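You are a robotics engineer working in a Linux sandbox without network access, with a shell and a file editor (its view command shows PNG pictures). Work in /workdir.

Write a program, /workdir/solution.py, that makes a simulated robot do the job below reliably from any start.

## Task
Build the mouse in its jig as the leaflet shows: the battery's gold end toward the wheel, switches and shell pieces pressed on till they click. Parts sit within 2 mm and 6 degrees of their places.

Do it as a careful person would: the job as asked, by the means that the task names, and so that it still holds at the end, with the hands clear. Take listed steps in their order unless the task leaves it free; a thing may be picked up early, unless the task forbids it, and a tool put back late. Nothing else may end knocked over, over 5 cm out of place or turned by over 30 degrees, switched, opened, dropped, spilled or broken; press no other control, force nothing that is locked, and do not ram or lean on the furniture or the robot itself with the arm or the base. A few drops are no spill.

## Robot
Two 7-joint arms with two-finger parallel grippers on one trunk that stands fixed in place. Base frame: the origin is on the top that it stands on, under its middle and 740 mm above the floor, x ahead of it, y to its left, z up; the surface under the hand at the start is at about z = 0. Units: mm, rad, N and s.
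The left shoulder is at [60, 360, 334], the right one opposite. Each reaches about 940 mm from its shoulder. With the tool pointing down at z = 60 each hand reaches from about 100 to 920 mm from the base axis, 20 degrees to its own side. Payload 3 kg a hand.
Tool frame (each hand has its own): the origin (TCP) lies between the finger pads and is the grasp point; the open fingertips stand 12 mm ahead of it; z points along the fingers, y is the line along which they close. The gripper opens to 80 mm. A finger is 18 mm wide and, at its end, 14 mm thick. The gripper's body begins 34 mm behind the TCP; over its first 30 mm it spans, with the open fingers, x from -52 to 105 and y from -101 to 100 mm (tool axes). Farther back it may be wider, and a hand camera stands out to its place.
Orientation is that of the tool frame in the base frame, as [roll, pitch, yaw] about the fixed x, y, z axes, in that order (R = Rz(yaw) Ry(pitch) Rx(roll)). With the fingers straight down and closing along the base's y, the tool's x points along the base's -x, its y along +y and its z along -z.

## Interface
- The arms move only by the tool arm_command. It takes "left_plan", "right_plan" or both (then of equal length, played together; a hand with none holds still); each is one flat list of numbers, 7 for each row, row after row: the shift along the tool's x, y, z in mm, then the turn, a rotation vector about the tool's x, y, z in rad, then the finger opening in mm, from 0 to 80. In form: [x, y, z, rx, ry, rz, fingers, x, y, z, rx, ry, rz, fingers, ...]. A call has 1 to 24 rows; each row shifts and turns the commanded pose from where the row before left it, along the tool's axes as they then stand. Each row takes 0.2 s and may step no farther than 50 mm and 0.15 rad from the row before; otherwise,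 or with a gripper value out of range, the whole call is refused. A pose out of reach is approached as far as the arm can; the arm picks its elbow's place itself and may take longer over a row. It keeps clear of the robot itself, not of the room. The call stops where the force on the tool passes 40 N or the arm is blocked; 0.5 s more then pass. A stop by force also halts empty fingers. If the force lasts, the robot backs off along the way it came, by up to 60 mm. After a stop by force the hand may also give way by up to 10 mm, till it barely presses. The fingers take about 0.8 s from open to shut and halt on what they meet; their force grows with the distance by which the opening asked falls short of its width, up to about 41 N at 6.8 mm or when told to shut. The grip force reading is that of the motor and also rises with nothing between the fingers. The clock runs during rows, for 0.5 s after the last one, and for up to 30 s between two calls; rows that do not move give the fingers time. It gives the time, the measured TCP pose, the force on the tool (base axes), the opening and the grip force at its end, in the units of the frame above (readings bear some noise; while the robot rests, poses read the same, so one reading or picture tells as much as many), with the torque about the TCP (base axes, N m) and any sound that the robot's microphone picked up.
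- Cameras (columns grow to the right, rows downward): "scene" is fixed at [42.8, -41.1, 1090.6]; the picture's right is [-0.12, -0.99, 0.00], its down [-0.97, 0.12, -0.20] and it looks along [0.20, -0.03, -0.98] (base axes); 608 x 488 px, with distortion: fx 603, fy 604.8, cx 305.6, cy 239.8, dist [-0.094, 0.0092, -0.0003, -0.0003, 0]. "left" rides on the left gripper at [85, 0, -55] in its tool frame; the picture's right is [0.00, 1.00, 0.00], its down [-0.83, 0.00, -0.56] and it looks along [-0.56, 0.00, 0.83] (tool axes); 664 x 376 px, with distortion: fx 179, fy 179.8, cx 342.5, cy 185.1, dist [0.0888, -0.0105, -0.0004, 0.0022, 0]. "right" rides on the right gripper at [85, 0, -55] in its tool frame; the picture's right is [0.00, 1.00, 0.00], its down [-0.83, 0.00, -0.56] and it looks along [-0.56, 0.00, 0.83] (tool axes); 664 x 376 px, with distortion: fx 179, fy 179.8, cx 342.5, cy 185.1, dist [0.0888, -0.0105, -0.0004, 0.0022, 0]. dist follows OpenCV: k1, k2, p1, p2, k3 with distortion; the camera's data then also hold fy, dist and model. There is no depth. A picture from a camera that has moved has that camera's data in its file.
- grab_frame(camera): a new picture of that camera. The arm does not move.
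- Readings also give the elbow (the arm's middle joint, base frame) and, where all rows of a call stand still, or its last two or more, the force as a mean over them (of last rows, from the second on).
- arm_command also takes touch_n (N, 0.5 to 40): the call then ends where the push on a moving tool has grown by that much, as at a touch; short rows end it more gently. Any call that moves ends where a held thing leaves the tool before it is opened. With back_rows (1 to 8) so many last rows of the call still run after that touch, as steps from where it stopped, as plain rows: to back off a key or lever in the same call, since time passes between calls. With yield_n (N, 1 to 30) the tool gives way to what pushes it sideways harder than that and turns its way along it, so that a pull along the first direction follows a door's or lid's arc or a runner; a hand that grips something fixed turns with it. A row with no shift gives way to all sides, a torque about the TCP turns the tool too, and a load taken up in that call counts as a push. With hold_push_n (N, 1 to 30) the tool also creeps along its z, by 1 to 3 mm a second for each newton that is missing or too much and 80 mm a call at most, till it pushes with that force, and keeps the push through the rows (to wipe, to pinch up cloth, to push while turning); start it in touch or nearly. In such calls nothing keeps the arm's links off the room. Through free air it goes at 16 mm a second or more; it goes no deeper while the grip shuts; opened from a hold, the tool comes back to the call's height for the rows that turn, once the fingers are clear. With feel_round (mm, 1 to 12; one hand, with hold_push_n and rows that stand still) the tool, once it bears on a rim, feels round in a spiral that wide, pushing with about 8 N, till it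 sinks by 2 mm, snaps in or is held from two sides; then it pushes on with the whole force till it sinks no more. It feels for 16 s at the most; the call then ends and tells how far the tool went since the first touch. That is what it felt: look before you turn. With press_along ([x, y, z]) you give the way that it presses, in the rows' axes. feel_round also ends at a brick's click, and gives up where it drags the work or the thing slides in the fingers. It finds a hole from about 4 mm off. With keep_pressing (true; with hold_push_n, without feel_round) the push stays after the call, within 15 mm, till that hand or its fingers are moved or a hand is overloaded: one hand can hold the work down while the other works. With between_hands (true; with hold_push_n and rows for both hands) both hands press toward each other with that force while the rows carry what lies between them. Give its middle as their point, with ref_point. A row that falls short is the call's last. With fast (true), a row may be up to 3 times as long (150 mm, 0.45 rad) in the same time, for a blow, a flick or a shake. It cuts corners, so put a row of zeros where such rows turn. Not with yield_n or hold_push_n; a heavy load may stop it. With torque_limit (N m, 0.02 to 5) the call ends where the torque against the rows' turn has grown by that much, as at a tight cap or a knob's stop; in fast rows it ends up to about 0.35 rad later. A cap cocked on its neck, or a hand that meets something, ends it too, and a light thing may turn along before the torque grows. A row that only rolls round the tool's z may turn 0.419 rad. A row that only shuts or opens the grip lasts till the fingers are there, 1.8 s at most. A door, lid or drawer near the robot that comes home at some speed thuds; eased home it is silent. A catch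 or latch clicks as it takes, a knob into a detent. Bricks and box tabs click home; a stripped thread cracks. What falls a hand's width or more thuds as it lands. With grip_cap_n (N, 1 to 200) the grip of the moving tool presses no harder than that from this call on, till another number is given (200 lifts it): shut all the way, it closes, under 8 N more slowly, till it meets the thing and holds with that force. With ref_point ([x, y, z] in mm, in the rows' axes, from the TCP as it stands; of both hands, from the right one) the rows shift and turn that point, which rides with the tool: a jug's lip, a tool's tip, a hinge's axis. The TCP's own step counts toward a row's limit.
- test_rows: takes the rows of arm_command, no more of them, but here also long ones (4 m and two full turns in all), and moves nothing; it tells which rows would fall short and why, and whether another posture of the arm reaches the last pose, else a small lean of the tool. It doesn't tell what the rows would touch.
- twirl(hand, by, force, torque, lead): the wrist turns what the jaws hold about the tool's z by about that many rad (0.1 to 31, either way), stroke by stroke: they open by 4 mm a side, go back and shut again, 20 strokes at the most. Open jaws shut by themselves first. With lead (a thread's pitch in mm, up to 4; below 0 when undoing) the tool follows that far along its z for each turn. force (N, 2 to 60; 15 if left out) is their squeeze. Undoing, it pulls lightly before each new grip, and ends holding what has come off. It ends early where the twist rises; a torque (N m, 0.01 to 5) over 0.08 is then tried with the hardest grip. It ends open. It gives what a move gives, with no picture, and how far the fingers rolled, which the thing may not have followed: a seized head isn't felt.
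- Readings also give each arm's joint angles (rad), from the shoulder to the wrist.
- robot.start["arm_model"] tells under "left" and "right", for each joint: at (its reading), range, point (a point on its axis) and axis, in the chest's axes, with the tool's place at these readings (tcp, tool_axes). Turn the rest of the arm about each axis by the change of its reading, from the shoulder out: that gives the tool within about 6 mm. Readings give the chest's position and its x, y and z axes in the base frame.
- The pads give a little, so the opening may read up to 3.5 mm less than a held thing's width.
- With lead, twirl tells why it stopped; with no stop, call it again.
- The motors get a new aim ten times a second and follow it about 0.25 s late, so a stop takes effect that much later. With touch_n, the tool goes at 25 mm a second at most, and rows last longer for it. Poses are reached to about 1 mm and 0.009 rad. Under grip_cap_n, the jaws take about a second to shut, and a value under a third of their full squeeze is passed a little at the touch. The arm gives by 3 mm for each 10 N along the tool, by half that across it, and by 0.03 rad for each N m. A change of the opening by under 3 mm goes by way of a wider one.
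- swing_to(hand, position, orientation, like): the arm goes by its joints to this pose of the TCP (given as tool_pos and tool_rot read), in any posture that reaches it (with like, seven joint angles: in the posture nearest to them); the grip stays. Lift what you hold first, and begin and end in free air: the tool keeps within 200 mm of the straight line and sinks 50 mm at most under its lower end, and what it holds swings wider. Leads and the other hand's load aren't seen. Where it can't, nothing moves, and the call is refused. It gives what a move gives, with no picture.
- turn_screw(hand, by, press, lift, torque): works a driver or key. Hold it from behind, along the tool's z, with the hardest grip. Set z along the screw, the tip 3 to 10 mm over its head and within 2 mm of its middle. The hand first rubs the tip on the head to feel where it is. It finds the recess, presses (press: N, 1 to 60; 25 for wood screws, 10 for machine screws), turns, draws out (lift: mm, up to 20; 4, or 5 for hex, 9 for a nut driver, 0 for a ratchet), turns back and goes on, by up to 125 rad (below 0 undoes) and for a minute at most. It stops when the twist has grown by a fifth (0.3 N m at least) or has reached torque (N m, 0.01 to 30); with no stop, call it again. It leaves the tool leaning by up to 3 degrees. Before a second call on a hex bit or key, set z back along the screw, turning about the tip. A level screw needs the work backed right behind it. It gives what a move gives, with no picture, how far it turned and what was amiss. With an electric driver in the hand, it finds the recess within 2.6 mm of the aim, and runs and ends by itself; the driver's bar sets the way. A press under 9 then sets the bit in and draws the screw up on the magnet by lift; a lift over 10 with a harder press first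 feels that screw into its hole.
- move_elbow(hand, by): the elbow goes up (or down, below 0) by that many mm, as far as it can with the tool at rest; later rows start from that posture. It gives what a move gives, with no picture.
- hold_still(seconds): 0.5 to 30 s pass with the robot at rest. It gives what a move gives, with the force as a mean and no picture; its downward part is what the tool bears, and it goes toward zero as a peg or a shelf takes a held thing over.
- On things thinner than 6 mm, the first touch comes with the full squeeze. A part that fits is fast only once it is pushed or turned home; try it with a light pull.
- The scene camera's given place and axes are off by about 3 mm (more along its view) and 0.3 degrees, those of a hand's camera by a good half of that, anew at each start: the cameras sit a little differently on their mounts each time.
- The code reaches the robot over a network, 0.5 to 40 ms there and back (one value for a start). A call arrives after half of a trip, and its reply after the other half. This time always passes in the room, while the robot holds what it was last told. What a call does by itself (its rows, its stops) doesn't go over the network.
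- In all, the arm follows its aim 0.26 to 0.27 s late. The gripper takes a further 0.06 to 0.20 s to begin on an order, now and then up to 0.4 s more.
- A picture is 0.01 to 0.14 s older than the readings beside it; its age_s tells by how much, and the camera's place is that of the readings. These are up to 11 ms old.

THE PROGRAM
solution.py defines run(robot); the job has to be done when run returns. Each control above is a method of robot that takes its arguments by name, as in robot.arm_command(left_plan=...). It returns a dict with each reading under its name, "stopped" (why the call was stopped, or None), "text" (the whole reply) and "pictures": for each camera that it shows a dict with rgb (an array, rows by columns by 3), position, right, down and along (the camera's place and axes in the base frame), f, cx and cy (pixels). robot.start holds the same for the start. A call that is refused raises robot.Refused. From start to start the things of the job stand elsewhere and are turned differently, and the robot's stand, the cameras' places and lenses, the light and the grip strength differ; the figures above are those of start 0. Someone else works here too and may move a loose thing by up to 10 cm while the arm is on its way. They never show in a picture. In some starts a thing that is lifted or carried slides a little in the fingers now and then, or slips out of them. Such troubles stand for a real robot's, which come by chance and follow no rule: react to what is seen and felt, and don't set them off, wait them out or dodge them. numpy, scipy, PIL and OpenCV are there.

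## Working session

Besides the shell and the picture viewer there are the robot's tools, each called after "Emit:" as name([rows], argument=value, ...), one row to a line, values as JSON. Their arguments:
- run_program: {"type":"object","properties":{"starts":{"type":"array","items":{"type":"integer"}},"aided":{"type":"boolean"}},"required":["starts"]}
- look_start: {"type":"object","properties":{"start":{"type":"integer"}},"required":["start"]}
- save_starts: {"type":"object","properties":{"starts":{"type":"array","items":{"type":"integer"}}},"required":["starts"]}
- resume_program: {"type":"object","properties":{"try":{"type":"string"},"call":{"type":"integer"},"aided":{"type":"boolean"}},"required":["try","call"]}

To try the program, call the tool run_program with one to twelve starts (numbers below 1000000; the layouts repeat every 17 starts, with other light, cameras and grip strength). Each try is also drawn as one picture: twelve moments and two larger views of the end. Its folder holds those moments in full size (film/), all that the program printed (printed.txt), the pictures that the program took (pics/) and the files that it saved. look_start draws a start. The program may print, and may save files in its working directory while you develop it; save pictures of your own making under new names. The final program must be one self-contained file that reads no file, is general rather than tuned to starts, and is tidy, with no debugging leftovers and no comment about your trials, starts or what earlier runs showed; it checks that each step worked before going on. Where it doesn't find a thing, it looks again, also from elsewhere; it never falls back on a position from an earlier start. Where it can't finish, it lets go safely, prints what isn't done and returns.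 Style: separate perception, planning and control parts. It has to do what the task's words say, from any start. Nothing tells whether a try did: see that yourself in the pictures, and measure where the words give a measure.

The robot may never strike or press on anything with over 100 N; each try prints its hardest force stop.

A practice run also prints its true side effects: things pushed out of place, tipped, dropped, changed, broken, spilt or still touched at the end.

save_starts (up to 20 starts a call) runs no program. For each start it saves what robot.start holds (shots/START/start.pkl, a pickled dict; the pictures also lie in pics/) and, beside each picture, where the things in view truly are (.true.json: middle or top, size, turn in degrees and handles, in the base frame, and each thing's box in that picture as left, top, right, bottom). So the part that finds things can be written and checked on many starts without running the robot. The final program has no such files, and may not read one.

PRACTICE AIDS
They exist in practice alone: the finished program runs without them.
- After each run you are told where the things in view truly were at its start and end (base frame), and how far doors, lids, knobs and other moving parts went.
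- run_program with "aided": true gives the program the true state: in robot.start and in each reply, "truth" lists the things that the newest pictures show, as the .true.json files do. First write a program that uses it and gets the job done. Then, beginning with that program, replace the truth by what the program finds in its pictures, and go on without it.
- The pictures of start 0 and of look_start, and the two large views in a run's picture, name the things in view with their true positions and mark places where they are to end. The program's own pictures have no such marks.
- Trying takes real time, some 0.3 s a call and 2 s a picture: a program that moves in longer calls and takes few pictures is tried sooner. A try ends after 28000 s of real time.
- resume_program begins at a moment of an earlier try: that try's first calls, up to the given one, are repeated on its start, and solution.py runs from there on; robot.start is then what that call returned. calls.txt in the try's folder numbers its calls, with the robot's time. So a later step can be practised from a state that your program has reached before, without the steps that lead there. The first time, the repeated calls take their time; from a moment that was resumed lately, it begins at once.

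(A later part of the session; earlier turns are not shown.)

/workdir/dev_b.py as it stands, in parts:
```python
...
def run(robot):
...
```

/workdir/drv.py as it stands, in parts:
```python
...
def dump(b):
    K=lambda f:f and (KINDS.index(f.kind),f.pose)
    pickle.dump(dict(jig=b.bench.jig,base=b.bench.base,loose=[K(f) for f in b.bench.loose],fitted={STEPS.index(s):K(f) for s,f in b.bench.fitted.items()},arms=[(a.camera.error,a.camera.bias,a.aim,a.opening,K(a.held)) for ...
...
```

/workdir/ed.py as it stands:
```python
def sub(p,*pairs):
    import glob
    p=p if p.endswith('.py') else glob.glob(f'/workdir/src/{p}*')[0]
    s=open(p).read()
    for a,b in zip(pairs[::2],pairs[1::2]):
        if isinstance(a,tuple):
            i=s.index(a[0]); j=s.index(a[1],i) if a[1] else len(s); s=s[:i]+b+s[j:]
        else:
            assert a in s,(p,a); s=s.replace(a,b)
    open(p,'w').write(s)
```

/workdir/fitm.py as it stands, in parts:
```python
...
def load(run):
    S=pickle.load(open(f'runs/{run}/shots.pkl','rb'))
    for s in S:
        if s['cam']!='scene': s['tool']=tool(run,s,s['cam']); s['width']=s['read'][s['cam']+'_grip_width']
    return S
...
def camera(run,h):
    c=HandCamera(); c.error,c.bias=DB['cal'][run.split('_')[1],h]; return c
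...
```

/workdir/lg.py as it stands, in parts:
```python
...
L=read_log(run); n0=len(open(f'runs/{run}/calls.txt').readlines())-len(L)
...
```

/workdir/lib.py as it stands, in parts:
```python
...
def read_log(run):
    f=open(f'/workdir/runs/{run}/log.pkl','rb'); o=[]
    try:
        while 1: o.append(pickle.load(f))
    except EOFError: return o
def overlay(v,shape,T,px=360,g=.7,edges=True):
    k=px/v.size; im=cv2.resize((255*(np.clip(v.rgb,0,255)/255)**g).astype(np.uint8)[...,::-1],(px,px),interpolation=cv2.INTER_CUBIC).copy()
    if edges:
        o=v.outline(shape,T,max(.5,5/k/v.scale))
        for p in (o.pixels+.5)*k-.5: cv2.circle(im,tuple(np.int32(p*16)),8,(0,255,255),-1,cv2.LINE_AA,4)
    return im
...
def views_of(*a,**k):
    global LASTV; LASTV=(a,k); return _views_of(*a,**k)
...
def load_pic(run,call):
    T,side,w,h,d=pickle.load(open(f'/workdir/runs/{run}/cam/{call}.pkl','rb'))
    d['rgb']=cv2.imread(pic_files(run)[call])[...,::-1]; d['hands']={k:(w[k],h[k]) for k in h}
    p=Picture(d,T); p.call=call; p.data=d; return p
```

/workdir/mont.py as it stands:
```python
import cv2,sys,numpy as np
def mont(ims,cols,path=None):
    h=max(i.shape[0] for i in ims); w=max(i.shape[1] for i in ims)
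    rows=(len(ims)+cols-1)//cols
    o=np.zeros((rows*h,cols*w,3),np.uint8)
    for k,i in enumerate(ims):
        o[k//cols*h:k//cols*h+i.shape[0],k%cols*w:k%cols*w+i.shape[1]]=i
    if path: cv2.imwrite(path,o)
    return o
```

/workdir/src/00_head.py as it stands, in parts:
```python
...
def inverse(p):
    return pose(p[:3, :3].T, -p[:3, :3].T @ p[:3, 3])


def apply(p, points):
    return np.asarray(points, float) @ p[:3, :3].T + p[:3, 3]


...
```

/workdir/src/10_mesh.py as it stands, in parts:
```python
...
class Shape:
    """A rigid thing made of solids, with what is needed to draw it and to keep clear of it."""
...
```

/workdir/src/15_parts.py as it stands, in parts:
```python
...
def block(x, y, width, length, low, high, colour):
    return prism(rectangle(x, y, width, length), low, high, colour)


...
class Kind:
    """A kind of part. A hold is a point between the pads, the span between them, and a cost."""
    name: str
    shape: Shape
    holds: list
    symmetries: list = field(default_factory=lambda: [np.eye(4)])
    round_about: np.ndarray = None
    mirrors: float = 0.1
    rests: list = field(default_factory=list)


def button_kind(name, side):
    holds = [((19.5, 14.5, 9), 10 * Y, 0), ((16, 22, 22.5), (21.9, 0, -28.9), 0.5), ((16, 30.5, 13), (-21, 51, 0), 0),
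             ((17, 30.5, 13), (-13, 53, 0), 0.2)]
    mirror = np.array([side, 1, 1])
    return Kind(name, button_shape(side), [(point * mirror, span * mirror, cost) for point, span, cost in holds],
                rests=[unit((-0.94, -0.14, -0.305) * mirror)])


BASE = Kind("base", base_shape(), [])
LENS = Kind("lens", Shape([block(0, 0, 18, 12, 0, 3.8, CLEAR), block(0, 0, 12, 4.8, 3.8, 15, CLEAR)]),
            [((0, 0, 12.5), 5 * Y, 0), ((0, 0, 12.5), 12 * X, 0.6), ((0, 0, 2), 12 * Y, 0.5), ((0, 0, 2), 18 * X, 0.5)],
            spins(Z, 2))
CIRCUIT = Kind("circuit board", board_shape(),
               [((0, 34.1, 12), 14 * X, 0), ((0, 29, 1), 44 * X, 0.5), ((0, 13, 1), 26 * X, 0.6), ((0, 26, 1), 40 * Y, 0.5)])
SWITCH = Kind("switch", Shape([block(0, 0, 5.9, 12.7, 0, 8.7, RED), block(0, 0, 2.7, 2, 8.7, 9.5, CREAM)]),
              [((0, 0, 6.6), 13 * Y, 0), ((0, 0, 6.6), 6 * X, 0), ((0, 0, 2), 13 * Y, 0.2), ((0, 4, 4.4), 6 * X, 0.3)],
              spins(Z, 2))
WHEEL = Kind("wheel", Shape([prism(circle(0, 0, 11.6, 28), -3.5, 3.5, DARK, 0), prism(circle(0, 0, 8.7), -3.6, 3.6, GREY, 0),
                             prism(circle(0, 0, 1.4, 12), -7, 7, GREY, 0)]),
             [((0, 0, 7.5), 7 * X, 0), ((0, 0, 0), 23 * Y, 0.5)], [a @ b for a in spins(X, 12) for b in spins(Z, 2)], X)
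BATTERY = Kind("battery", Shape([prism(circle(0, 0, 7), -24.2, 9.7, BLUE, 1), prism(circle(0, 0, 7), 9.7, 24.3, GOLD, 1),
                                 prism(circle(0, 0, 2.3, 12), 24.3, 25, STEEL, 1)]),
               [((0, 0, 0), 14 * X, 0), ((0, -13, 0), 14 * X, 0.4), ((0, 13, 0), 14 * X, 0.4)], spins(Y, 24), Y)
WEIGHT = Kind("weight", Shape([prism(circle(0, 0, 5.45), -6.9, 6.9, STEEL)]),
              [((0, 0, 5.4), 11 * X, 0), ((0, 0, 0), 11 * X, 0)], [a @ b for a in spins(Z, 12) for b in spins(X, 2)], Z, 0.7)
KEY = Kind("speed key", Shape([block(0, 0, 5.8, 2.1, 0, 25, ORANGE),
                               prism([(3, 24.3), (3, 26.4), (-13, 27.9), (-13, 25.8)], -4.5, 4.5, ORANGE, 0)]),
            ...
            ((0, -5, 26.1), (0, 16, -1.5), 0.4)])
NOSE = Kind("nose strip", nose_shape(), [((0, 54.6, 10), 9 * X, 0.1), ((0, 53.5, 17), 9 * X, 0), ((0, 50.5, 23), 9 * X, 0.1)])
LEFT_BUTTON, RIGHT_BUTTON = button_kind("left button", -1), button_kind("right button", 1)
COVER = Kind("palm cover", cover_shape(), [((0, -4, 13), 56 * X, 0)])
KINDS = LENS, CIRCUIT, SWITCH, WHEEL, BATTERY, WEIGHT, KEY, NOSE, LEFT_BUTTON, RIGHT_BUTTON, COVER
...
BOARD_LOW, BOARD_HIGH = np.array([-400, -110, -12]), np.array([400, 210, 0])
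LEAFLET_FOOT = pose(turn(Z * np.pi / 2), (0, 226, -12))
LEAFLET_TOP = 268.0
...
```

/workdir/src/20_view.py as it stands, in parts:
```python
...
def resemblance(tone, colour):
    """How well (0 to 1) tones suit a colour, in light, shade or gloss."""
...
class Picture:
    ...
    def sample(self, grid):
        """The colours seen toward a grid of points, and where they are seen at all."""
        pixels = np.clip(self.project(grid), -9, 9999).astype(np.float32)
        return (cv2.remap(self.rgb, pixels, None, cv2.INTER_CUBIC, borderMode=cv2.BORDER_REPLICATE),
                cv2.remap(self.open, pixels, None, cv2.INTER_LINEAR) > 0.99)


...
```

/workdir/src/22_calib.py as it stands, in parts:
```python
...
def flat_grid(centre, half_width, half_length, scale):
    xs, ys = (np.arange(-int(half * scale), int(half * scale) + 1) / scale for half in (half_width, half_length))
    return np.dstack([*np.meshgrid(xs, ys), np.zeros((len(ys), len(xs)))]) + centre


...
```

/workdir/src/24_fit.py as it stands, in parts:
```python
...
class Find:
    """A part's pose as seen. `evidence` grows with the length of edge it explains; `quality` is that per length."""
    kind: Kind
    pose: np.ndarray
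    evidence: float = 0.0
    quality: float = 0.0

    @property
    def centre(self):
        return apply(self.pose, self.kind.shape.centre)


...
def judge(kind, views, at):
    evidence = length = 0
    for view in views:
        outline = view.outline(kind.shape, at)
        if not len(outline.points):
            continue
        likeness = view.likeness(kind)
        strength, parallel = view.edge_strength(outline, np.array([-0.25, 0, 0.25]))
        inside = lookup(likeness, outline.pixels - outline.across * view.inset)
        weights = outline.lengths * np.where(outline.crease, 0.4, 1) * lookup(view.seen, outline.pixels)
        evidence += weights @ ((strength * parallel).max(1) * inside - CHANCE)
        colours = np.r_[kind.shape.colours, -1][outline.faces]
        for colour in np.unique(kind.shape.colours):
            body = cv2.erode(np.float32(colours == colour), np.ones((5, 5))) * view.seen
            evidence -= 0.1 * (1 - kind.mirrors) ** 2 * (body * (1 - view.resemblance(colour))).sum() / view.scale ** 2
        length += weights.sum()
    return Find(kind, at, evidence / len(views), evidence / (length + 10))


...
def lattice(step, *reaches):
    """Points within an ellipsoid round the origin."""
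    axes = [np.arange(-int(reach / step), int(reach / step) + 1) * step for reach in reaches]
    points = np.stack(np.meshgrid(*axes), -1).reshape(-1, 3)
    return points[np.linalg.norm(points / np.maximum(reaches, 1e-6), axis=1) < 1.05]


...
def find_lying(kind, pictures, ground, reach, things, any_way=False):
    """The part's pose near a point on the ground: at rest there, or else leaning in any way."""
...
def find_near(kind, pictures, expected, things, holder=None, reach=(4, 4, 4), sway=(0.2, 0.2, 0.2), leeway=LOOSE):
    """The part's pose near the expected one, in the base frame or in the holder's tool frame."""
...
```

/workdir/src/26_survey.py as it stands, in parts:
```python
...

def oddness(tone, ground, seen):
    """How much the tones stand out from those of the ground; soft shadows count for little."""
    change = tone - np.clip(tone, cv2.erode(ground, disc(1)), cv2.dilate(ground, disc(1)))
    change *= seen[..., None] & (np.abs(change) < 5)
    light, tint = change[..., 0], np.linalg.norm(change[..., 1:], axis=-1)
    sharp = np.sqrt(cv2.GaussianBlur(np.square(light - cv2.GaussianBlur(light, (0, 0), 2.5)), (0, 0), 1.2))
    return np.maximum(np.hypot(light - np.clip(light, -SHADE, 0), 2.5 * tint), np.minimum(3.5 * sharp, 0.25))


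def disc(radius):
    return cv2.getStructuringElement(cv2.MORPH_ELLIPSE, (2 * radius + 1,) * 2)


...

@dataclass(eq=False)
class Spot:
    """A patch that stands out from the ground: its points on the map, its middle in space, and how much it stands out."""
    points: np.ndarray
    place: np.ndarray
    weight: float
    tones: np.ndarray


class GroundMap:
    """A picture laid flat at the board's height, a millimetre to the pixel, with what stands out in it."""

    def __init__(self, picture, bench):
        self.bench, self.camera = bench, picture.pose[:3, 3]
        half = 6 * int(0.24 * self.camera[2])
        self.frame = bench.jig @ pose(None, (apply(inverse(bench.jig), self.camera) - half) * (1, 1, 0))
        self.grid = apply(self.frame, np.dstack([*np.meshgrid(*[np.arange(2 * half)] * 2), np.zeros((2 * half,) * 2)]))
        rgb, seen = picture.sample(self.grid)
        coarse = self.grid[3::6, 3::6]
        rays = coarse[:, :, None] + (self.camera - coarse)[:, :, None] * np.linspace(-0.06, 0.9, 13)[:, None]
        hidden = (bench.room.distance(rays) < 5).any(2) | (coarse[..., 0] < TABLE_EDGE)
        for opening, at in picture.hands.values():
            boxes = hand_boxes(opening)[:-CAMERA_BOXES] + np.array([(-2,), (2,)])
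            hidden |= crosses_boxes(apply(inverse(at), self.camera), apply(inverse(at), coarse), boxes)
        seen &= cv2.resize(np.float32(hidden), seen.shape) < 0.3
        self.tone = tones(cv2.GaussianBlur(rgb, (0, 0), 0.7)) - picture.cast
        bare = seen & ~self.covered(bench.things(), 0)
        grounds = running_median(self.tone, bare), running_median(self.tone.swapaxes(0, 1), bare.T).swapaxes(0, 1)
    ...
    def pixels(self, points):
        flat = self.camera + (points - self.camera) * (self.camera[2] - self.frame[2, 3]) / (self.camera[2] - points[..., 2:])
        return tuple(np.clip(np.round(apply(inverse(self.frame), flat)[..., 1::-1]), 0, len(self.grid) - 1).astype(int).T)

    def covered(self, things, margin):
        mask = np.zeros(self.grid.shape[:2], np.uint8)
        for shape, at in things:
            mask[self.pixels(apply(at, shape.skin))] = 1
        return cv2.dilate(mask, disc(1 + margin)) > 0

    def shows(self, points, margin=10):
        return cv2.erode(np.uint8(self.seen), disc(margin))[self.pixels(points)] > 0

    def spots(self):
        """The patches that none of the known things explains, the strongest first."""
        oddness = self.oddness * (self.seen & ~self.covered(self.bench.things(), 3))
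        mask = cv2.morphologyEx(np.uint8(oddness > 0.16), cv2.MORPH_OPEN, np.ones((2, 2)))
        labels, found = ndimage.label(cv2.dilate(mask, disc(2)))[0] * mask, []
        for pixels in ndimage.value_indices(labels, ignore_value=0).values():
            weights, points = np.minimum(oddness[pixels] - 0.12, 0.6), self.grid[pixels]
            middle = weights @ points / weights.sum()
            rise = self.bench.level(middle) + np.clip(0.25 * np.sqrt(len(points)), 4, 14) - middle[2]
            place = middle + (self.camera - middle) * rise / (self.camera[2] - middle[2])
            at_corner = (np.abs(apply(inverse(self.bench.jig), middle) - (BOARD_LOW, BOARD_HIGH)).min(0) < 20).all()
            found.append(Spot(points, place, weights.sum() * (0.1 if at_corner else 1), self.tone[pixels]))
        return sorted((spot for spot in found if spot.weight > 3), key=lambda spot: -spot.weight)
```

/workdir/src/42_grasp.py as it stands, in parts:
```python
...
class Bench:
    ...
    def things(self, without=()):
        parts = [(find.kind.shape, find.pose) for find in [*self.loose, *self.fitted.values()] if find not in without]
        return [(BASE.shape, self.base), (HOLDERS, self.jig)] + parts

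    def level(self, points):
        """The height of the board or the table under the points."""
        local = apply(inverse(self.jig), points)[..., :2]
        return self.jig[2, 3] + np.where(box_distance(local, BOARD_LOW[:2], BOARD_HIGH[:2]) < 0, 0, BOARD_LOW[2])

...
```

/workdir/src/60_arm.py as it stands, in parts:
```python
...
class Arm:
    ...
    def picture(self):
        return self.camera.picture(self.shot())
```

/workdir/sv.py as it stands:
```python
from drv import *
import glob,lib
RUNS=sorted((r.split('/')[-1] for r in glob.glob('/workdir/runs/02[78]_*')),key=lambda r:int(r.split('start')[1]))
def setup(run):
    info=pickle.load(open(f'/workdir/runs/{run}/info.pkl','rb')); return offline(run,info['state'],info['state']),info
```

```bash
cd /workdir && cat > e.py <<'EOF'
from ed import sub
sub('26',
('def oddness(','def disc'),'''def oddness(tone, ground, seen):
    """How much the tones stand out from those of the ground; soft shadows and the ground's own edges count for little."""
    lowest, highest = cv2.erode(ground, disc(2)), cv2.dilate(ground, disc(2))
    change = tone - np.clip(tone, lowest, highest)
    change *= seen[..., None] & (np.abs(change) < 5)
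    light, tint = change[..., 0], np.linalg.norm(change[..., 1:], axis=-1)
    sharp = np.sqrt(cv2.GaussianBlur(np.square(light - cv2.GaussianBlur(light, (0, 0), 2.5)), (0, 0), 1.2))
    even = cv2.dilate((highest - lowest)[..., 0], disc(2)) < 0.3
    return np.maximum(np.hypot(light - np.clip(light, -SHADE, 0), 2.5 * tint), np.minimum(3.5 * sharp, 0.25) * even)


''',
('@dataclass(eq=False)\nclass Spot','class GroundMap'),'''@dataclass(eq=False)
class Spot:
    """A patch that stands out from the ground: its points on the map, their tones, and how much each stands out."""
    camera: np.ndarray
    points: np.ndarray
    tones: np.ndarray
    weights: np.ndarray

    def share_of(self, kind):
        return self.weights * np.maximum(np.max([resemblance(self.tones, c) for c in kind.colours], 0), kind.mirrors - 0.1)

    def promise(self, kind):
        """From 0 to 1: whether enough of the patch, and not far too much, has the colours of such a part."""
        usual = 1.2 * kind.shape.radius ** 1.7
        return min(self.share_of(kind).sum() / usual, 1) * min(6 * usual / self.weights.sum(), 1) ** 0.3

    def place(self, kind, level):
        """Where on the ground such a part would lie."""
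        weights = self.share_of(kind) + 1e-6
        some = self.points[::1 + len(self.points) // 200]
        near = np.linalg.norm(some[:, None] - self.points, axis=2) < 1.5 * kind.shape.radius
        middle = np.average(self.points, 0, weights * near[(near @ weights).argmax()])
        middle += (self.camera - middle) * (level + 0.4 * kind.shape.radius - middle[2]) / (self.camera[2] - middle[2])
        return np.r_[middle[:2], level]


''',
('            weights, points = np.minimum(oddness[pixels]',None),'''            points = self.grid[pixels]
            at_corner = (np.abs(apply(inverse(self.bench.jig), points.mean(0)) - (BOARD_LOW, BOARD_HIGH)).min(0) < 20).all()
            found.append(Spot(self.camera, points, self.tone[pixels], np.minimum(oddness[pixels] - 0.12, 0.6) / (1 + 9 * at_corner)))
        return [spot for spot in found if spot.weights.sum() > 3]
''','explains, the strongest first','explains')
sub('15','''    rests: list = field(default_factory=list)
''','''    rests: list = field(default_factory=list)

    @functools.cached_property
    def colours(self):
        """The colours that make up a good share of the surface."""
        a, b, c = self.shape.vertices[self.shape.triangles.T]
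        areas = np.bincount(self.shape.colours, np.linalg.norm(np.cross(b - a, c - a), axis=1))
        return np.flatnonzero(areas > (0.35 if self.round_about is not None else 0.99) * areas.max())
''')
EOF
python e.py && cat > t.py <<'EOF'
from sv import *
from multiprocessing import Pool
def job(run):
    b,info=setup(run); out=[]; b.bench.loose=[Find(WHEEL,b.bench.jig@WHEEL_STAND)]; tr=[t for t,_ in info['close'] if 'wheel' not in t['name']]; C=np.array([t['centre'] for t in tr])
    for c in info['over']+[cs[0] for _,cs in info['close']]:
        p=load_pic(run,c); g=GroundMap(p,b.bench); S=g.spots()
        def crop(pt,label):
            im=np.uint8(np.clip(p.sample(flat_grid(pt,30,30,2))[0]*1.2,0,255))[:120,:120,::-1].copy(); cv2.putText(im,label,(1,10),0,.35,(0,0,255)); return im
        for t,ok in zip(tr,g.shows(C)):
            k=TRUE[t['name']]
            if ok:
                m=[s for s in S if np.linalg.norm(s.points-g.grid[g.pixels(np.array(t['centre']))],axis=1).min()<k.shape.radius*.6+2]
                s=max(m,key=lambda s:s.promise(k),default=None)
                if s: out.append(('T',k.name,s.promise(k),np.linalg.norm((s.place(k,b.bench.level(t['centre']))-t['centre'])[:2]),crop(np.array(t['centre']),f'{run[-2:]} {c} {k.name[:6]} {s.promise(k):.2f}'),s.share_of(k).sum(),s.weights.sum(),[s.promise(q) for q in KINDS]))
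        for s in S:
            if all(np.linalg.norm(s.points-g.grid[g.pixels(np.array(t['centre']))],axis=1).min()>TRUE[t['name']].shape.radius+5 for t in tr):
                k=max(KINDS,key=s.promise); out.append(('F','',s.promise(k),0,crop(s.place(k,12),f'{run[-2:]} {c} {k.name[:5]} {s.promise(k):.2f}')))
    return out
R=sum(Pool(2).map(job,RUNS),[])
for k in KINDS:
    if k is WHEEL: continue
    w=np.array([r[2:4]+r[5:7] for r in R if r[1]==k.name]); print(k.name,k.colours,len(w),round(k.shape.radius),round(1.2*k.shape.radius**1.7),np.percentile(w[:,2],[0,5,20,50,100]).round(),np.percentile(w[:,3],[50,90]).round(),np.percentile(w[:,1],[50,90,100]).round(1))
    print('    ',np.median([r[7] for r in R if r[1]==k.name],0))
F=sorted([r for r in R if r[0]=='F'],key=lambda r:-r[2]); print(len(F),[sum(r[2]>x for r in F) for x in(.1,.2,.4,.8)])
Tm=sorted([r for r in R if r[0]=='T'],key=lambda r:r[2])
mont([r[4] for r in Tm[:24]]+[r[4] for r in F[:72:2]],12,'v/a.jpg')
EOF
time python t.py
```

```text
lens [10] 68 13 96 [ 41.  48.  99. 153. 378.] [214. 286.] [0.6 1.3 3.9]
     [1.   0.   0.05 1.   0.04 1.   0.05 0.73 0.13 0.13 0.  ]
circuit board [3] 64 28 349 [172. 235. 470. 546. 687.] [836. 945.] [ 8.5 15.8 18.9]
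     [0.26 1.   0.02 0.84 0.04 0.73 0.04 0.61 0.16 0.16 0.02]
switch [4] 125 8 45 [ 34.  55.  75.  99. 153.] [108. 157.] [1.  2.1 5.8]
     [0.   0.   1.   0.   0.02 1.   0.17 0.   0.   0.   0.  ]
battery [7 8] 71 26 297 [147. 384. 447. 500. 799.] [582. 781.] [ 2.   8.  11.6]
     [0.24 0.   0.07 0.4  1.   0.81 0.9  0.29 0.02 0.02 0.  ]
weight [2] 143 9 48 [  10.   17.   41.   80. 1284.] [ 97. 304.] [ 4.8 12.2 56.2]
     [0.12 0.   0.09 0.72 0.06 1.   0.11 0.14 0.13 0.13 0.  ]
speed key [5] 70 17 144 [114. 131. 148. 207. 428.] [216. 285.] [ 5.   9.2 25.1]
     [0.   0.   0.58 0.   0.39 1.   1.   0.   0.   0.   0.  ]
nose strip [0] 81 14 102 [  5.  29.  79. 109. 205.] [152. 216.] [ 1.6  3.9 12.5]
     [0.31 0.   0.04 1.   0.02 1.   0.03 1.   0.06 0.06 0.  ]
left button [9] 64 33 468 [  16.   88.  221.  799. 1710.] [ 919. 1344.] [ 4.5 13.  38.6]
     [0.78 0.   0.15 0.82 0.12 0.7  0.23 0.8  1.   1.   0.  ]
right button [9] 62 33 468 [  21.   51.   95.  324. 1710.] [ 485. 1096.] [ 8.5 22.5 41.6]
     [0.42 0.   0.14 0.92 0.09 0.86 0.16 0.77 0.69 0.69 0.  ]
palm cover [6] 50 43 724 [ 341.  403.  612. 1253. 2108.] [1389. 2101.] [ 8.8 23.  28.6]
     [0.23 0.18 0.02 0.22 0.06 0.62 0.03 0.09 0.03 0.03 1.  ]
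251 [np.int64(106), np.int64(52), np.int64(8), np.int64(2)]
real	0m29.901s
user	0m57.544s
sys	0m0.800s
```

View /workdir/v/a.jpg

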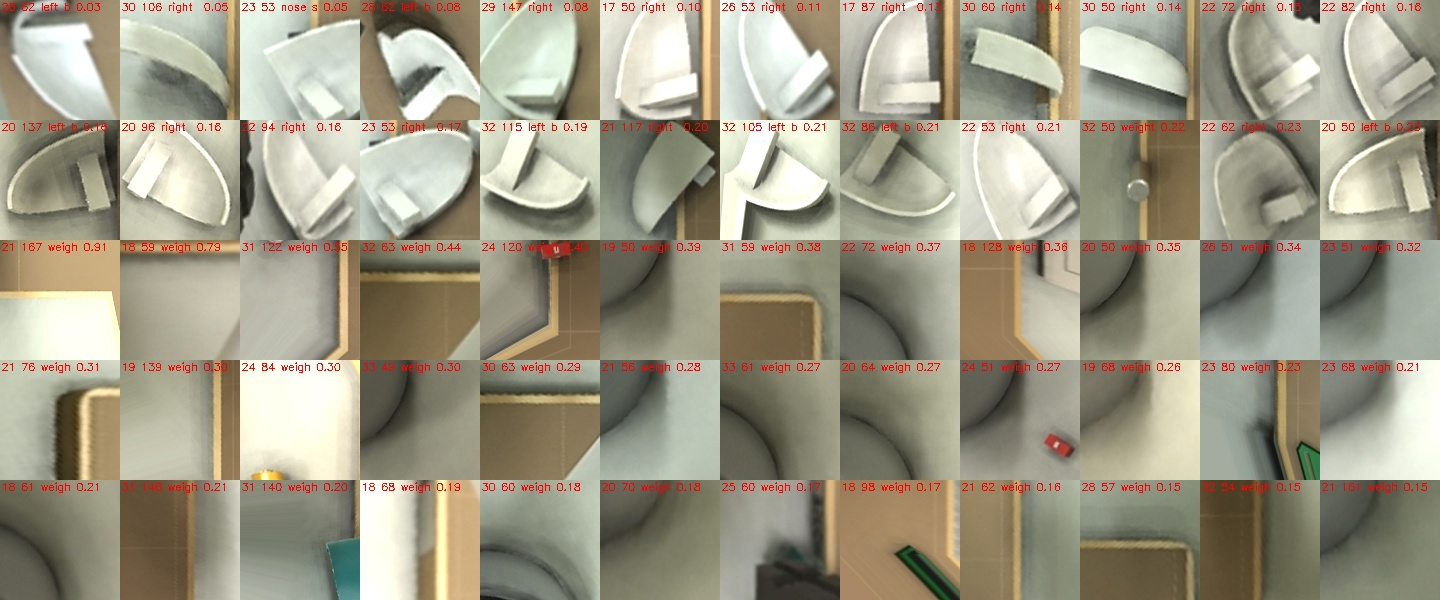

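```bash
cd /workdir && cat > t.py <<'EOF'
from sv import *
from multiprocessing import Pool
def job(run):
    b,info=setup(run); out=[]; b.bench.loose=[Find(WHEEL,b.bench.jig@WHEEL_STAND)]
    for t,cs in info['close']:
        k=TRUE[t['name']]; C=np.array(t['centre'])
        if k is WHEEL: continue
        P=[load_pic(run,c) for c in cs]; g=GroundMap(P[0],b.bench)
        m=[s for s in g.spots() if np.linalg.norm(s.points-g.grid[g.pixels(C)],axis=1).min()<k.shape.radius*.6+2]
        if not m: print(run,k.name,'no spot'); continue
        s=max(m,key=lambda s:s.weights.sum()); res=[]
        for q in KINDS:
            if q is WHEEL or s.promise(q)<.04: continue
            t0=time.time(); lv=b.bench.level(s.place(q,6)); reach=8+.5*q.shape.radius
            f=find_lying(q,P,s.place(q,lv),reach,b.bench.things())
            res.append((q.name,f.evidence,f.quality,np.linalg.norm(f.centre-C),time.time()-t0,f.pose,[cv2.resize(x,(150,150),interpolation=cv2.INTER_AREA) for x in lib.TILES] if q is k else None,s.promise(q)))
        out.append((run,cs,k.name,t.get('tilt'),res))
    return out
R=sum(Pool(2).map(job,RUNS),[]); pickle.dump(R,open('v/id.pkl','wb'))
EOF
time python t.py; cat > t1.py <<'EOF'
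from sv import *
R=pickle.load(open('v/id.pkl','rb')); bad=[]
for k in KINDS:
    own=[[x for x in r[4] if x[0]==k.name] for r in R if r[2]==k.name]
    if not own: continue
    print(k.name,'t',np.mean([x[4] for r in R for x in r[4] if x[0]==k.name]).round(2),'q',np.sort([o[0][2] if o else -1 for o in own]))
    w=sorted([(round(float(x[2]),2),r[2]) for r in R if r[2]!=k.name for x in r[4] if x[0]==k.name])[::-1]; print('    wrong',w[:4])
for r in R:
    best=max(r[4],key=lambda x:x[1]); own=[x for x in r[4] if x[0]==r[2]]
    if best[0]!=r[2] or best[3]>4 or best[2]<.3:
        print(len(bad)//2,r[:4],'best',best[0],np.array(best[1:4]),own and np.array(own[0][1:4]))
        if own: bad+=own[0][6]
mont(bad,10,'v/a.jpg')
EOF
python t1.py
```

```text
027_start21 circuit board no spot
lens t 0.15 q [0.33 0.35 0.4  0.43 0.43 0.45 0.46 0.47 0.47 0.48 0.49 0.49 0.5  0.5  0.51 0.56]
    wrong [(0.05, 'circuit board'), (0.04, 'circuit board'), (0.04, 'circuit board'), (0.04, 'battery')]
circuit board t 0.47 q [0.35 0.36 0.38 0.38 0.38 0.38 0.39 0.39 0.39 0.4  0.44 0.44 0.44 0.44 0.45 0.45 0.45]
    wrong [(0.05, 'palm cover'), (-0.01, 'palm cover'), (-0.03, 'palm cover'), (-0.06, 'palm cover')]
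switch t 0.13 q [0.33 0.46 0.51 0.52 0.52 0.52 0.52 0.53 0.53 0.54 0.54 0.55 0.55 0.55 0.55 0.55 0.56 0.56 0.56 0.56 0.56 0.56 0.56 0.57 0.57 0.58 0.58 0.58 0.59 0.59 0.6  0.6 ]
    wrong [(0.49, 'left button'), (0.21, 'left button'), (0.2, 'left button'), (0.18, 'weight')]
battery t 0.26 q [0.56 0.59 0.6  0.61 0.63 0.64 0.64 0.65 0.65 0.65 0.66 0.66 0.66 0.67 0.67 0.68]
    wrong [(0.64, 'speed key'), (0.05, 'left button'), (0.03, 'right button'), (0.02, 'right button')]
weight t 0.11 q [0.2  0.24 0.24 0.28 0.33 0.34 0.34 0.35 0.37 0.39 0.39 0.39 0.39 0.4  0.4  0.4  0.41 0.41 0.41 0.42 0.42 0.42 0.42 0.42 0.42 0.44 0.44 0.46 0.46 0.46 0.46 0.47]
    wrong [(0.51, 'nose strip'), (0.37, 'right button'), (0.36, 'nose strip'), (0.36, 'left button')]
speed key t 0.2 q [0.26 0.34 0.54 0.55 0.59 0.6  0.61 0.63 0.64 0.65 0.65 0.65 0.65 0.66 0.66 0.66]
    wrong [(0.49, 'battery'), (0.23, 'left button'), (0.22, 'battery'), (0.22, 'battery')]
nose strip t 0.21 q [0.21 0.27 0.31 0.31 0.33 0.34 0.35 0.35 0.35 0.36 0.36 0.37 0.39 0.42 0.53 0.56]
    wrong [(0.23, 'right button'), (0.23, 'right button'), (0.22, 'right button'), (0.2, 'battery')]
left button t 0.41 q [0.16 0.32 0.41 0.46 0.55 0.6  0.61 0.62 0.64 0.64 0.65 0.65 0.67 0.68 0.68 0.69]
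    wrong [(0.44, 'weight'), (0.3, 'right button'), (0.27, 'weight'), (0.26, 'right button')]
right button t 0.41 q [0.17 0.28 0.31 0.45 0.52 0.58 0.59 0.62 0.62 0.62 0.63 0.63 0.65 0.66 0.67 0.68]
    wrong [(0.65, 'nose strip'), (0.6, 'weight'), (0.24, 'left button'), (0.22, 'left button')]
palm cover t 0.67 q [0.03 0.48 0.49 0.52 0.52 0.55 0.56 0.57 0.59 0.61 0.61 0.65 0.66 0.67 0.67 0.71]
    wrong [(-0.53, 'circuit board'), (-0.71, 'circuit board'), (-1.07, 'circuit board')]
0 ('027_start17', [123, 126], 'weight', 0) best left button [52.03  0.27 40.95] [ 7.93  0.24 58.21]
1 ('027_start17', [135, 138], 'left button', 84) best left button [49.9   0.16  5.87] [49.9   0.16  5.87]
2 ('028_start18', [86, 89], 'weight', 0) best right button [27.3   0.1  26.15] [18.12  0.33  0.39]
3 ('028_start18', [98, 101], 'speed key', 86) best battery [88.58  0.64 45.04] [25.92  0.26 24.28]
4 ('028_start18', [104, 107], 'weight', 0) best right button [22.22  0.08 18.31] [21.7   0.41  1.18]
5 ('028_start19', [127, 130], 'nose strip', 87) best nose strip [19.88  0.27  0.52] [19.88  0.27  0.52]
6 ('027_start21', [117, 120], 'right button', 89) best right button [29.88  0.17  3.16] [29.88  0.17  3.16]
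7 ('027_start21', [155, 158], 'circuit board', 0) best circuit board [274.07   0.44   9.16] [274.07   0.44   9.16]
8 ('027_start23', [74, 77], 'weight', 0) best right button [116.09   0.6   37.95] [11.55  0.2  35.72]
9 ('027_start23', [80, 83], 'nose strip', 107) best right button [167.05   0.65  37.68] [22.44  0.21  0.75]
10 ('028_start25', [103, 106], 'weight', 0) best left button [126.65   0.44  19.75] [16.31  0.28 28.26]
11 ('028_start25', [133, 136], 'palm cover', 25) best left button [17.01  0.14 57.63] [6.08 0.03 6.05]
12 ('028_start28', [98, 101], 'weight', 0) best left button [28.78  0.1  26.67] [20.4  0.4  1.1]
13 ('028_start29', [81, 84], 'weight', 0) best left button [22.62  0.13 25.65] [19.68  0.39  1.27]
14 ('028_start30', [96, 99], 'right button', 10) best right button [43.45  0.31  6.11] [43.45  0.31  6.11]
15 ('028_start30', [106, 109], 'switch', 0) best speed key [21.2   0.19 25.21] [21.09  0.33  0.85]
16 ('028_start31', [122, 125], 'weight', 0) best right button [30.63  0.09 17.77] [22.69  0.46  0.92]
17 ('027_start32', [115, 118], 'weight', 0) best weight [12.56  0.24 12.01] [12.56  0.24 12.01]
18 ('028_start33', [110, 113], 'right button', 145) best left button [83.78  0.3   0.96] [76.34  0.28  0.53]
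real	2m23.560s
user	4m36.014s
sys	0m3.347s
```

View /workdir/v/a.jpg

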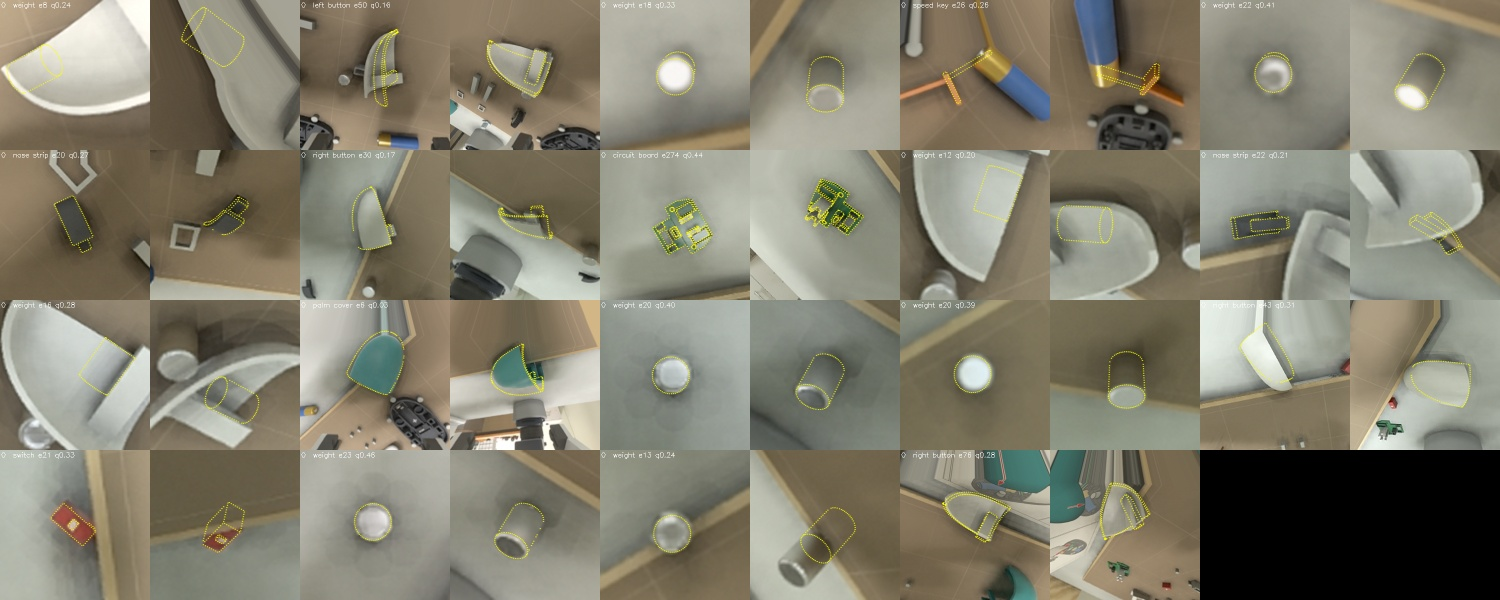

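```bash
cd /workdir && cat > e.py <<'EOF'
from ed import sub
sub('15','''    """A kind of part. A hold is a point between the pads, the span between them, and a cost."""
    name: str
    shape: Shape
''','''    """A kind of part. Its clarity is the share of its edges that usually shows in a picture.

    A hold is a point between the pads, the span between them, and a cost.
    """
    name: str
    clarity: float
    shape: Shape
''','Kind(name, b','Kind(name, 0.62, b','Kind("base", ','Kind("base", 0.3, ','Kind("lens", ','Kind("lens", 0.45, ','Kind("circuit board", ','Kind("circuit board", 0.4, ',
'Kind("switch", ','Kind("switch", 0.55, ','Kind("wheel", ','Kind("wheel", 0.5, ','Kind("battery", ','Kind("battery", 0.62, ','Kind("weight", ','Kind("weight", 0.4, ',
'Kind("speed key", ','Kind("speed key", 0.62, ','Kind("nose strip", ','Kind("nose strip", 0.35, ','Kind("palm cover", ','Kind("palm cover", 0.57, ',
'LEAFLET_FOOT =','''BOARD_RIM = Shape([block(x, y, 20, 2, -12, -0.5, BROWN) for x in range(-390, 400, 20) for y in (-109, 209)]
                  + [block(x, y, 2, 20, -12, -0.5, BROWN) for x in (-399, 399) for y in range(-100, 210, 20)])
LEAFLET_FOOT =''')
sub('24','evidence / (length + 10))','evidence / (length + 10) / kind.clarity)','`quality` is that per length.','`quality` is near 1 for a true one.')
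sub('26',('        return [spot for spot in found if',None),'''        return [spot for spot in found if spot.weights.sum() > 3]

    def accounts_for(self, find, spot):
        """Whether the part, lying as found, would make the spot or a fair share of it."""
        made = spot.weights @ self.covered([(find.kind.shape, find.pose)], 2)[self.pixels(spot.points)]
        return made > 0.3 * min(spot.weights.sum(), usual_weight(find.kind))

    def identify(self, spot, pictures, kinds, any_way=False):
        """The part that best explains a spot in pictures from several sides, or None."""
        things, finds = self.bench.things() + [(BOARD_RIM, self.bench.jig)], []
        for kind in (kind for kind in kinds if spot.promise(kind) > 0.04):
            reach = 8 + 0.5 * kind.shape.radius
            around = spot.place(kind, self.frame[2, 3]) + lattice(reach, reach, reach, 0)
            for level in np.unique(self.bench.level(around).round(1)):
                finds.append(find_lying(kind, pictures, spot.place(kind, level), reach, things, any_way))
        finds = [find for find in finds if find.quality > 0.4 and self.accounts_for(find, spot)]
        return max(finds, key=merit, default=None)
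''','''        usual = 1.2 * kind.shape.radius ** 1.7
''','''        usual = usual_weight(kind)
''','@dataclass(eq=False)\nclass Spot','''def usual_weight(kind):
    """How much such a part usually stands out, summed over its area."""
    return 1.2 * kind.shape.radius ** 1.7


def merit(find):
    return find.evidence * (1 - 0.4 / find.quality) if find else 0


@dataclass(eq=False)\nclass Spot''')
EOF
python e.py; cat > t.py <<'EOF'
from sv import *
from multiprocessing import Pool
def job(run):
    b,info=setup(run); out=[]
    for t,cs in info['close']:
        k=TRUE[t['name']]; C=np.array(t['centre']); b.bench.loose=[Find(WHEEL,b.bench.jig@WHEEL_STAND)]
        P=[load_pic(run,c) for c in cs]
        if k is WHEEL: 
            f=find_near(k,P,b.bench.jig@WHEEL_STAND,b.bench.things(b.bench.loose)); print('wheel',round(f.quality,2),end=' '); continue
        g=GroundMap(P[0],b.bench); t0=time.time(); log=[]
        for _ in range(4):
            m=[s for s in g.spots() if np.linalg.norm(s.points-g.grid[g.pixels(C)],axis=1).min()<25 and s.weights.sum()>8]
            if not m: break
            s=max(m,key=lambda s:s.weights.sum()); f=g.identify(s,P,KINDS); th=False
            if not f or f.quality<.75: th=True; f=max(f,g.identify(s,P,KINDS,True),key=merit)
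            log.append((round(s.weights.sum()),th,f and f.kind.name,f and round(float(f.quality),2),f and round(float(np.linalg.norm(f.centre-C)),1)))
            if not f: break
            b.bench.loose.append(f)
            if th or f.kind is not k:
                tl=[overlay(v,f.kind.shape,f.pose,150) for v in views_of(P,f.centre,f.kind.shape.radius*1.3+3)]; cv2.putText(tl[0],f'{run[-2:]} {cs[0]} {f.kind.name[:7]} {f.quality:.2f}',(1,10),0,.35,(0,0,255)); out+=tl
        if len(log)!=1 or log[0][1] or log[0][2]!=k.name or log[0][4]>4: print('\n',run,cs,k.name,log,round(time.time()-t0),end='',flush=True)
    return out
mont(sum(Pool(2).map(job,RUNS,1),[]),10,'v/a.jpg')
EOF
time python t.py
```

```text
 028_start18 [98, 101] speed key [(742, False, 'battery', 1.03, 45.0), (142, False, 'speed key', 1.03, 0.6)] 2
 027_start17 [87, 91] right button [(63, True, 'right button', 0.75, 2.3)] 21wheel 0.7 wheel 0.62 
 028_start19 [139, 142] battery [(518, False, 'battery', 1.08, 0.2), (10, True, 'nose strip', 0.64, 44.9)] 17wheel 0.46 
 027_start17 [123, 126] weight [(1001, True, 'left button', 0.88, 38.7), (93, False, 'weight', 0.93, 0.6)] 38
 028_start20 [84, 87] speed key [(138, True, 'speed key', 0.55, 2.0)] 11wheel 0.68 
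 028_start20 [137, 140] left button [(146, True, 'left button', 0.75, 0.6)] 16
 027_start17 [135, 138] left button [(591, True, 'left button', 0.77, 1.5)] 32
 028_start20 [143, 146] switch [(386, True, 'palm cover', 0.72, 54.6), (89, False, 'switch', 1.09, 0.2)] 24
 027_start21 [111, 114] weight [(51, False, 'weight', 0.85, 0.2), (21, True, None, None, None)] 21wheel 0.74 
 028_start22 [124, 127] weight [(155, True, 'lens', 0.79, 32.2), (95, False, 'weight', 1.04, 0.5)] 35
 027_start21 [117, 120] right button [(192, True, 'right button', 0.62, 2.4), (13, True, 'weight', 0.46, 26.3)] 61wheel 0.5 
 027_start21 [135, 138] circuit board [] 0
 027_start21 [148, 151] lens [(193, False, 'lens', 1.05, 0.5), (83, False, 'switch', 0.97, 31.2)] 2
 027_start21 [155, 158] circuit board [(334, False, 'circuit board', 1.1, 9.2)] 2
 027_start21 [167, 170] switch [(226, False, 'lens', 1.01, 31.3), (105, False, 'switch', 1.05, 1.0)] 2
 028_start22 [136, 139] left button [(540, True, 'left button', 0.5, 2.6)] 31
 027_start23 [74, 77] weight [(664, False, 'right button', 0.96, 37.9), (107, False, 'weight', 1.13, 0.2)] 4
 027_start23 [80, 83] nose strip [(501, False, 'right button', 1.05, 37.7), (54, False, 'nose strip', 1.25, 0.8)] 3
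 027_start23 [111, 114] weight [(631, False, 'battery', 0.98, 45.8), (87, False, 'weight', 1.15, 0.5)] 2
 028_start24 [108, 111] lens [(373, False, 'right button', 0.89, 50.7), (201, False, 'lens', 1.14, 0.3)] 3wheel 0.61 
 028_start25 [97, 100] left button [(1056, False, 'left button', 0.89, 1.6), (30, False, 'weight', 1.01, 20.4)] 3
 028_start24 [120, 123] switch [(69, False, 'switch', 1.0, 0.4), (21, True, None, None, None)] 15
 028_start25 [103, 106] weight [(1261, True, 'left button', 0.9, 19.8), (36, False, 'weight', 0.99, 1.0)] 30wheel 0.57 
 028_start26 [78, 81] right button [(950, False, 'right button', 1.01, 0.7), (124, False, 'nose strip', 1.09, 69.9), (27, True, None, None, None)] 26
 028_start26 [102, 105] weight [(298, False, 'battery', 0.99, 56.9), (91, False, 'weight', 0.96, 0.7), (23, True, None, None, None)] 26
 028_start25 [133, 136] palm cover [(689, True, 'palm cover', 0.47, 3.9)] 75wheel 0.41 
 028_start31 [104, 107] speed key [(813, False, 'left button', 0.98, 52.1), (223, False, 'speed key', 1.05, 0.4)] 3wheel 0.66 wheel 0.62 wheel 0.51 
 028_start30 [96, 99] right button [(173, True, 'right button', 0.9, 1.1)] 37
 028_start30 [101, 103] nose strip [(446, False, 'palm cover', 0.9, 55.8), (119, False, 'nose strip', 1.09, 0.8)] 4wheel 0.62 
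 027_start32 [105, 108] speed key [(212, False, 'speed key', 0.99, 0.6), (19, True, 'speed key', 0.62, 8.0)] 25
 027_start32 [126, 129] switch [(674, False, 'battery', 1.02, 38.0), (85, False, 'switch', 1.05, 0.3)] 2
 028_start30 [106, 109] switch [(299, False, 'circuit board', 0.78, 72.6), (85, False, 'switch', 0.86, 0.8), (23, True, 'weight', 0.43, 45.5), (10, True, None, None, None)] 59wheel 0.49 
 028_start33 [110, 113] right button [(479, True, 'right button', 0.94, 1.2)] 73wheel 0.69 
 028_start33 [141, 144] switch [(800, False, 'left button', 0.9, 47.4), (81, False, 'switch', 0.94, 0.4)] 3wheel 0.51 
real	8m27.291s
user	15m49.343s
sys	0m9.751s
```

View /workdir/v/a.jpg

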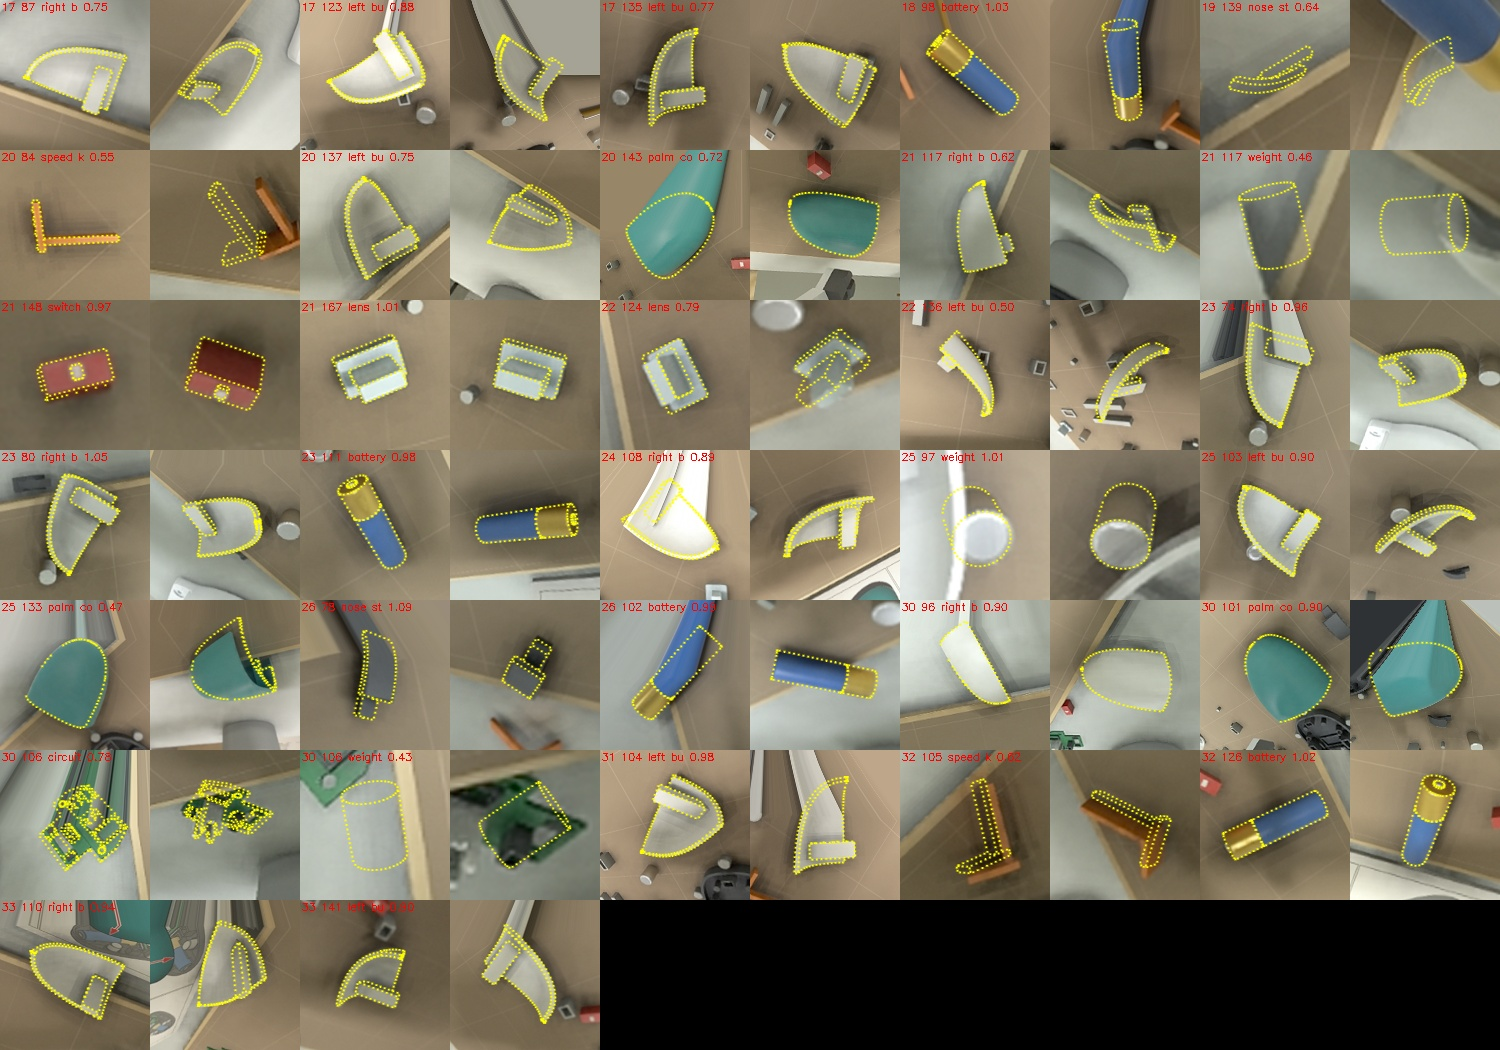

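```bash
cd /workdir && cat > t1.py <<'EOF'
from lib import *
import glob
for r in sorted(glob.glob('/workdir/runs/02[0-6]*')):
    try: L=read_log(r.split('/')[-1])
    except Exception as e: continue
    for i,(n,kw,rep,t) in enumerate(L):
        if 'left the tool' in (rep.get('stopped') or ''):
            print(r,i,n,rep['stopped'],[(L[j][0],L[j][2].get('left_grip_width'),L[j][2].get('right_grip_width'),L[j][2].get('heard')) for j in range(i-1,min(i+3,len(L)))])
EOF
python t1.py; cat fv.py lg.py
```

```text
/workdir/runs/022_start10 33 swing_to stopped (right hand): the held thing left the tool; the commanded pose is now the measured one [('swing_to', 14.4, 9.5, None), ('swing_to', 14.4, 0.0, 'thud')]
/workdir/runs/024_start10 1 swing_to stopped (left hand): the held thing left the tool; the commanded pose is now the measured one [('swing_to', 8.7, 6.2, None), ('swing_to', 0.0, 6.2, None), ('swing_to', 0.0, 6.2, None), ('grab_frame', None, None, None)]
import sys,glob,cv2
from mont import mont
run=glob.glob(f'/workdir/runs/{sys.argv[1]}*')[0]; a,b=int(sys.argv[2]),int(sys.argv[3])
T=[]
for f in sorted(glob.glob(run+'/fit/*')):
    if a<=int(f.split('/')[-1][:4])<=b:
        im=cv2.imread(f); T+=[im[:,i:i+300] for i in range(0,im.shape[1],300)]
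px=int(sys.argv[4]) if len(sys.argv)>4 else 300
mont([cv2.resize(t,(px,px),interpolation=cv2.INTER_AREA) for t in T],min(len(T),1200//px),'/workdir/v/a.jpg'); print(len(T))
from drv import *
import glob
run=glob.glob(f'/workdir/runs/{sys.argv[1]}*')[0].split('/')[-1]; a,b=int(sys.argv[2]),int(sys.argv[3])
L=read_log(run); n0=len(open(f'runs/{run}/calls.txt').readlines())-len(L)
for i,(n,kw,r,t) in enumerate(L,n0+1):
    if a<=i<=b and n!='grab_frame':
        h=kw.get('hand') or ('left' if 'left_plan' in kw else 'right'); R=Rotation.from_euler('xyz',r[h+'_tool_rot']).as_matrix()
        f=lambda v,d=1:'('+' '.join(f'{x:.{d}f}' for x in v)+')'
        print(i,n[:3],h[0],'%.0fs'%r['time'],f(r[h+'_tool_pos']),'z'+f(R[:,2],2),'y'+f(R[:,1],2),'F'+f(r[h+'_contact_force'],0),'w',r[h+'_grip_width'],f(r[h+'_joint angles']) if len(sys.argv)>4 else '',(r['stopped'] or '')[20:70],r.get('heard') or '')
```

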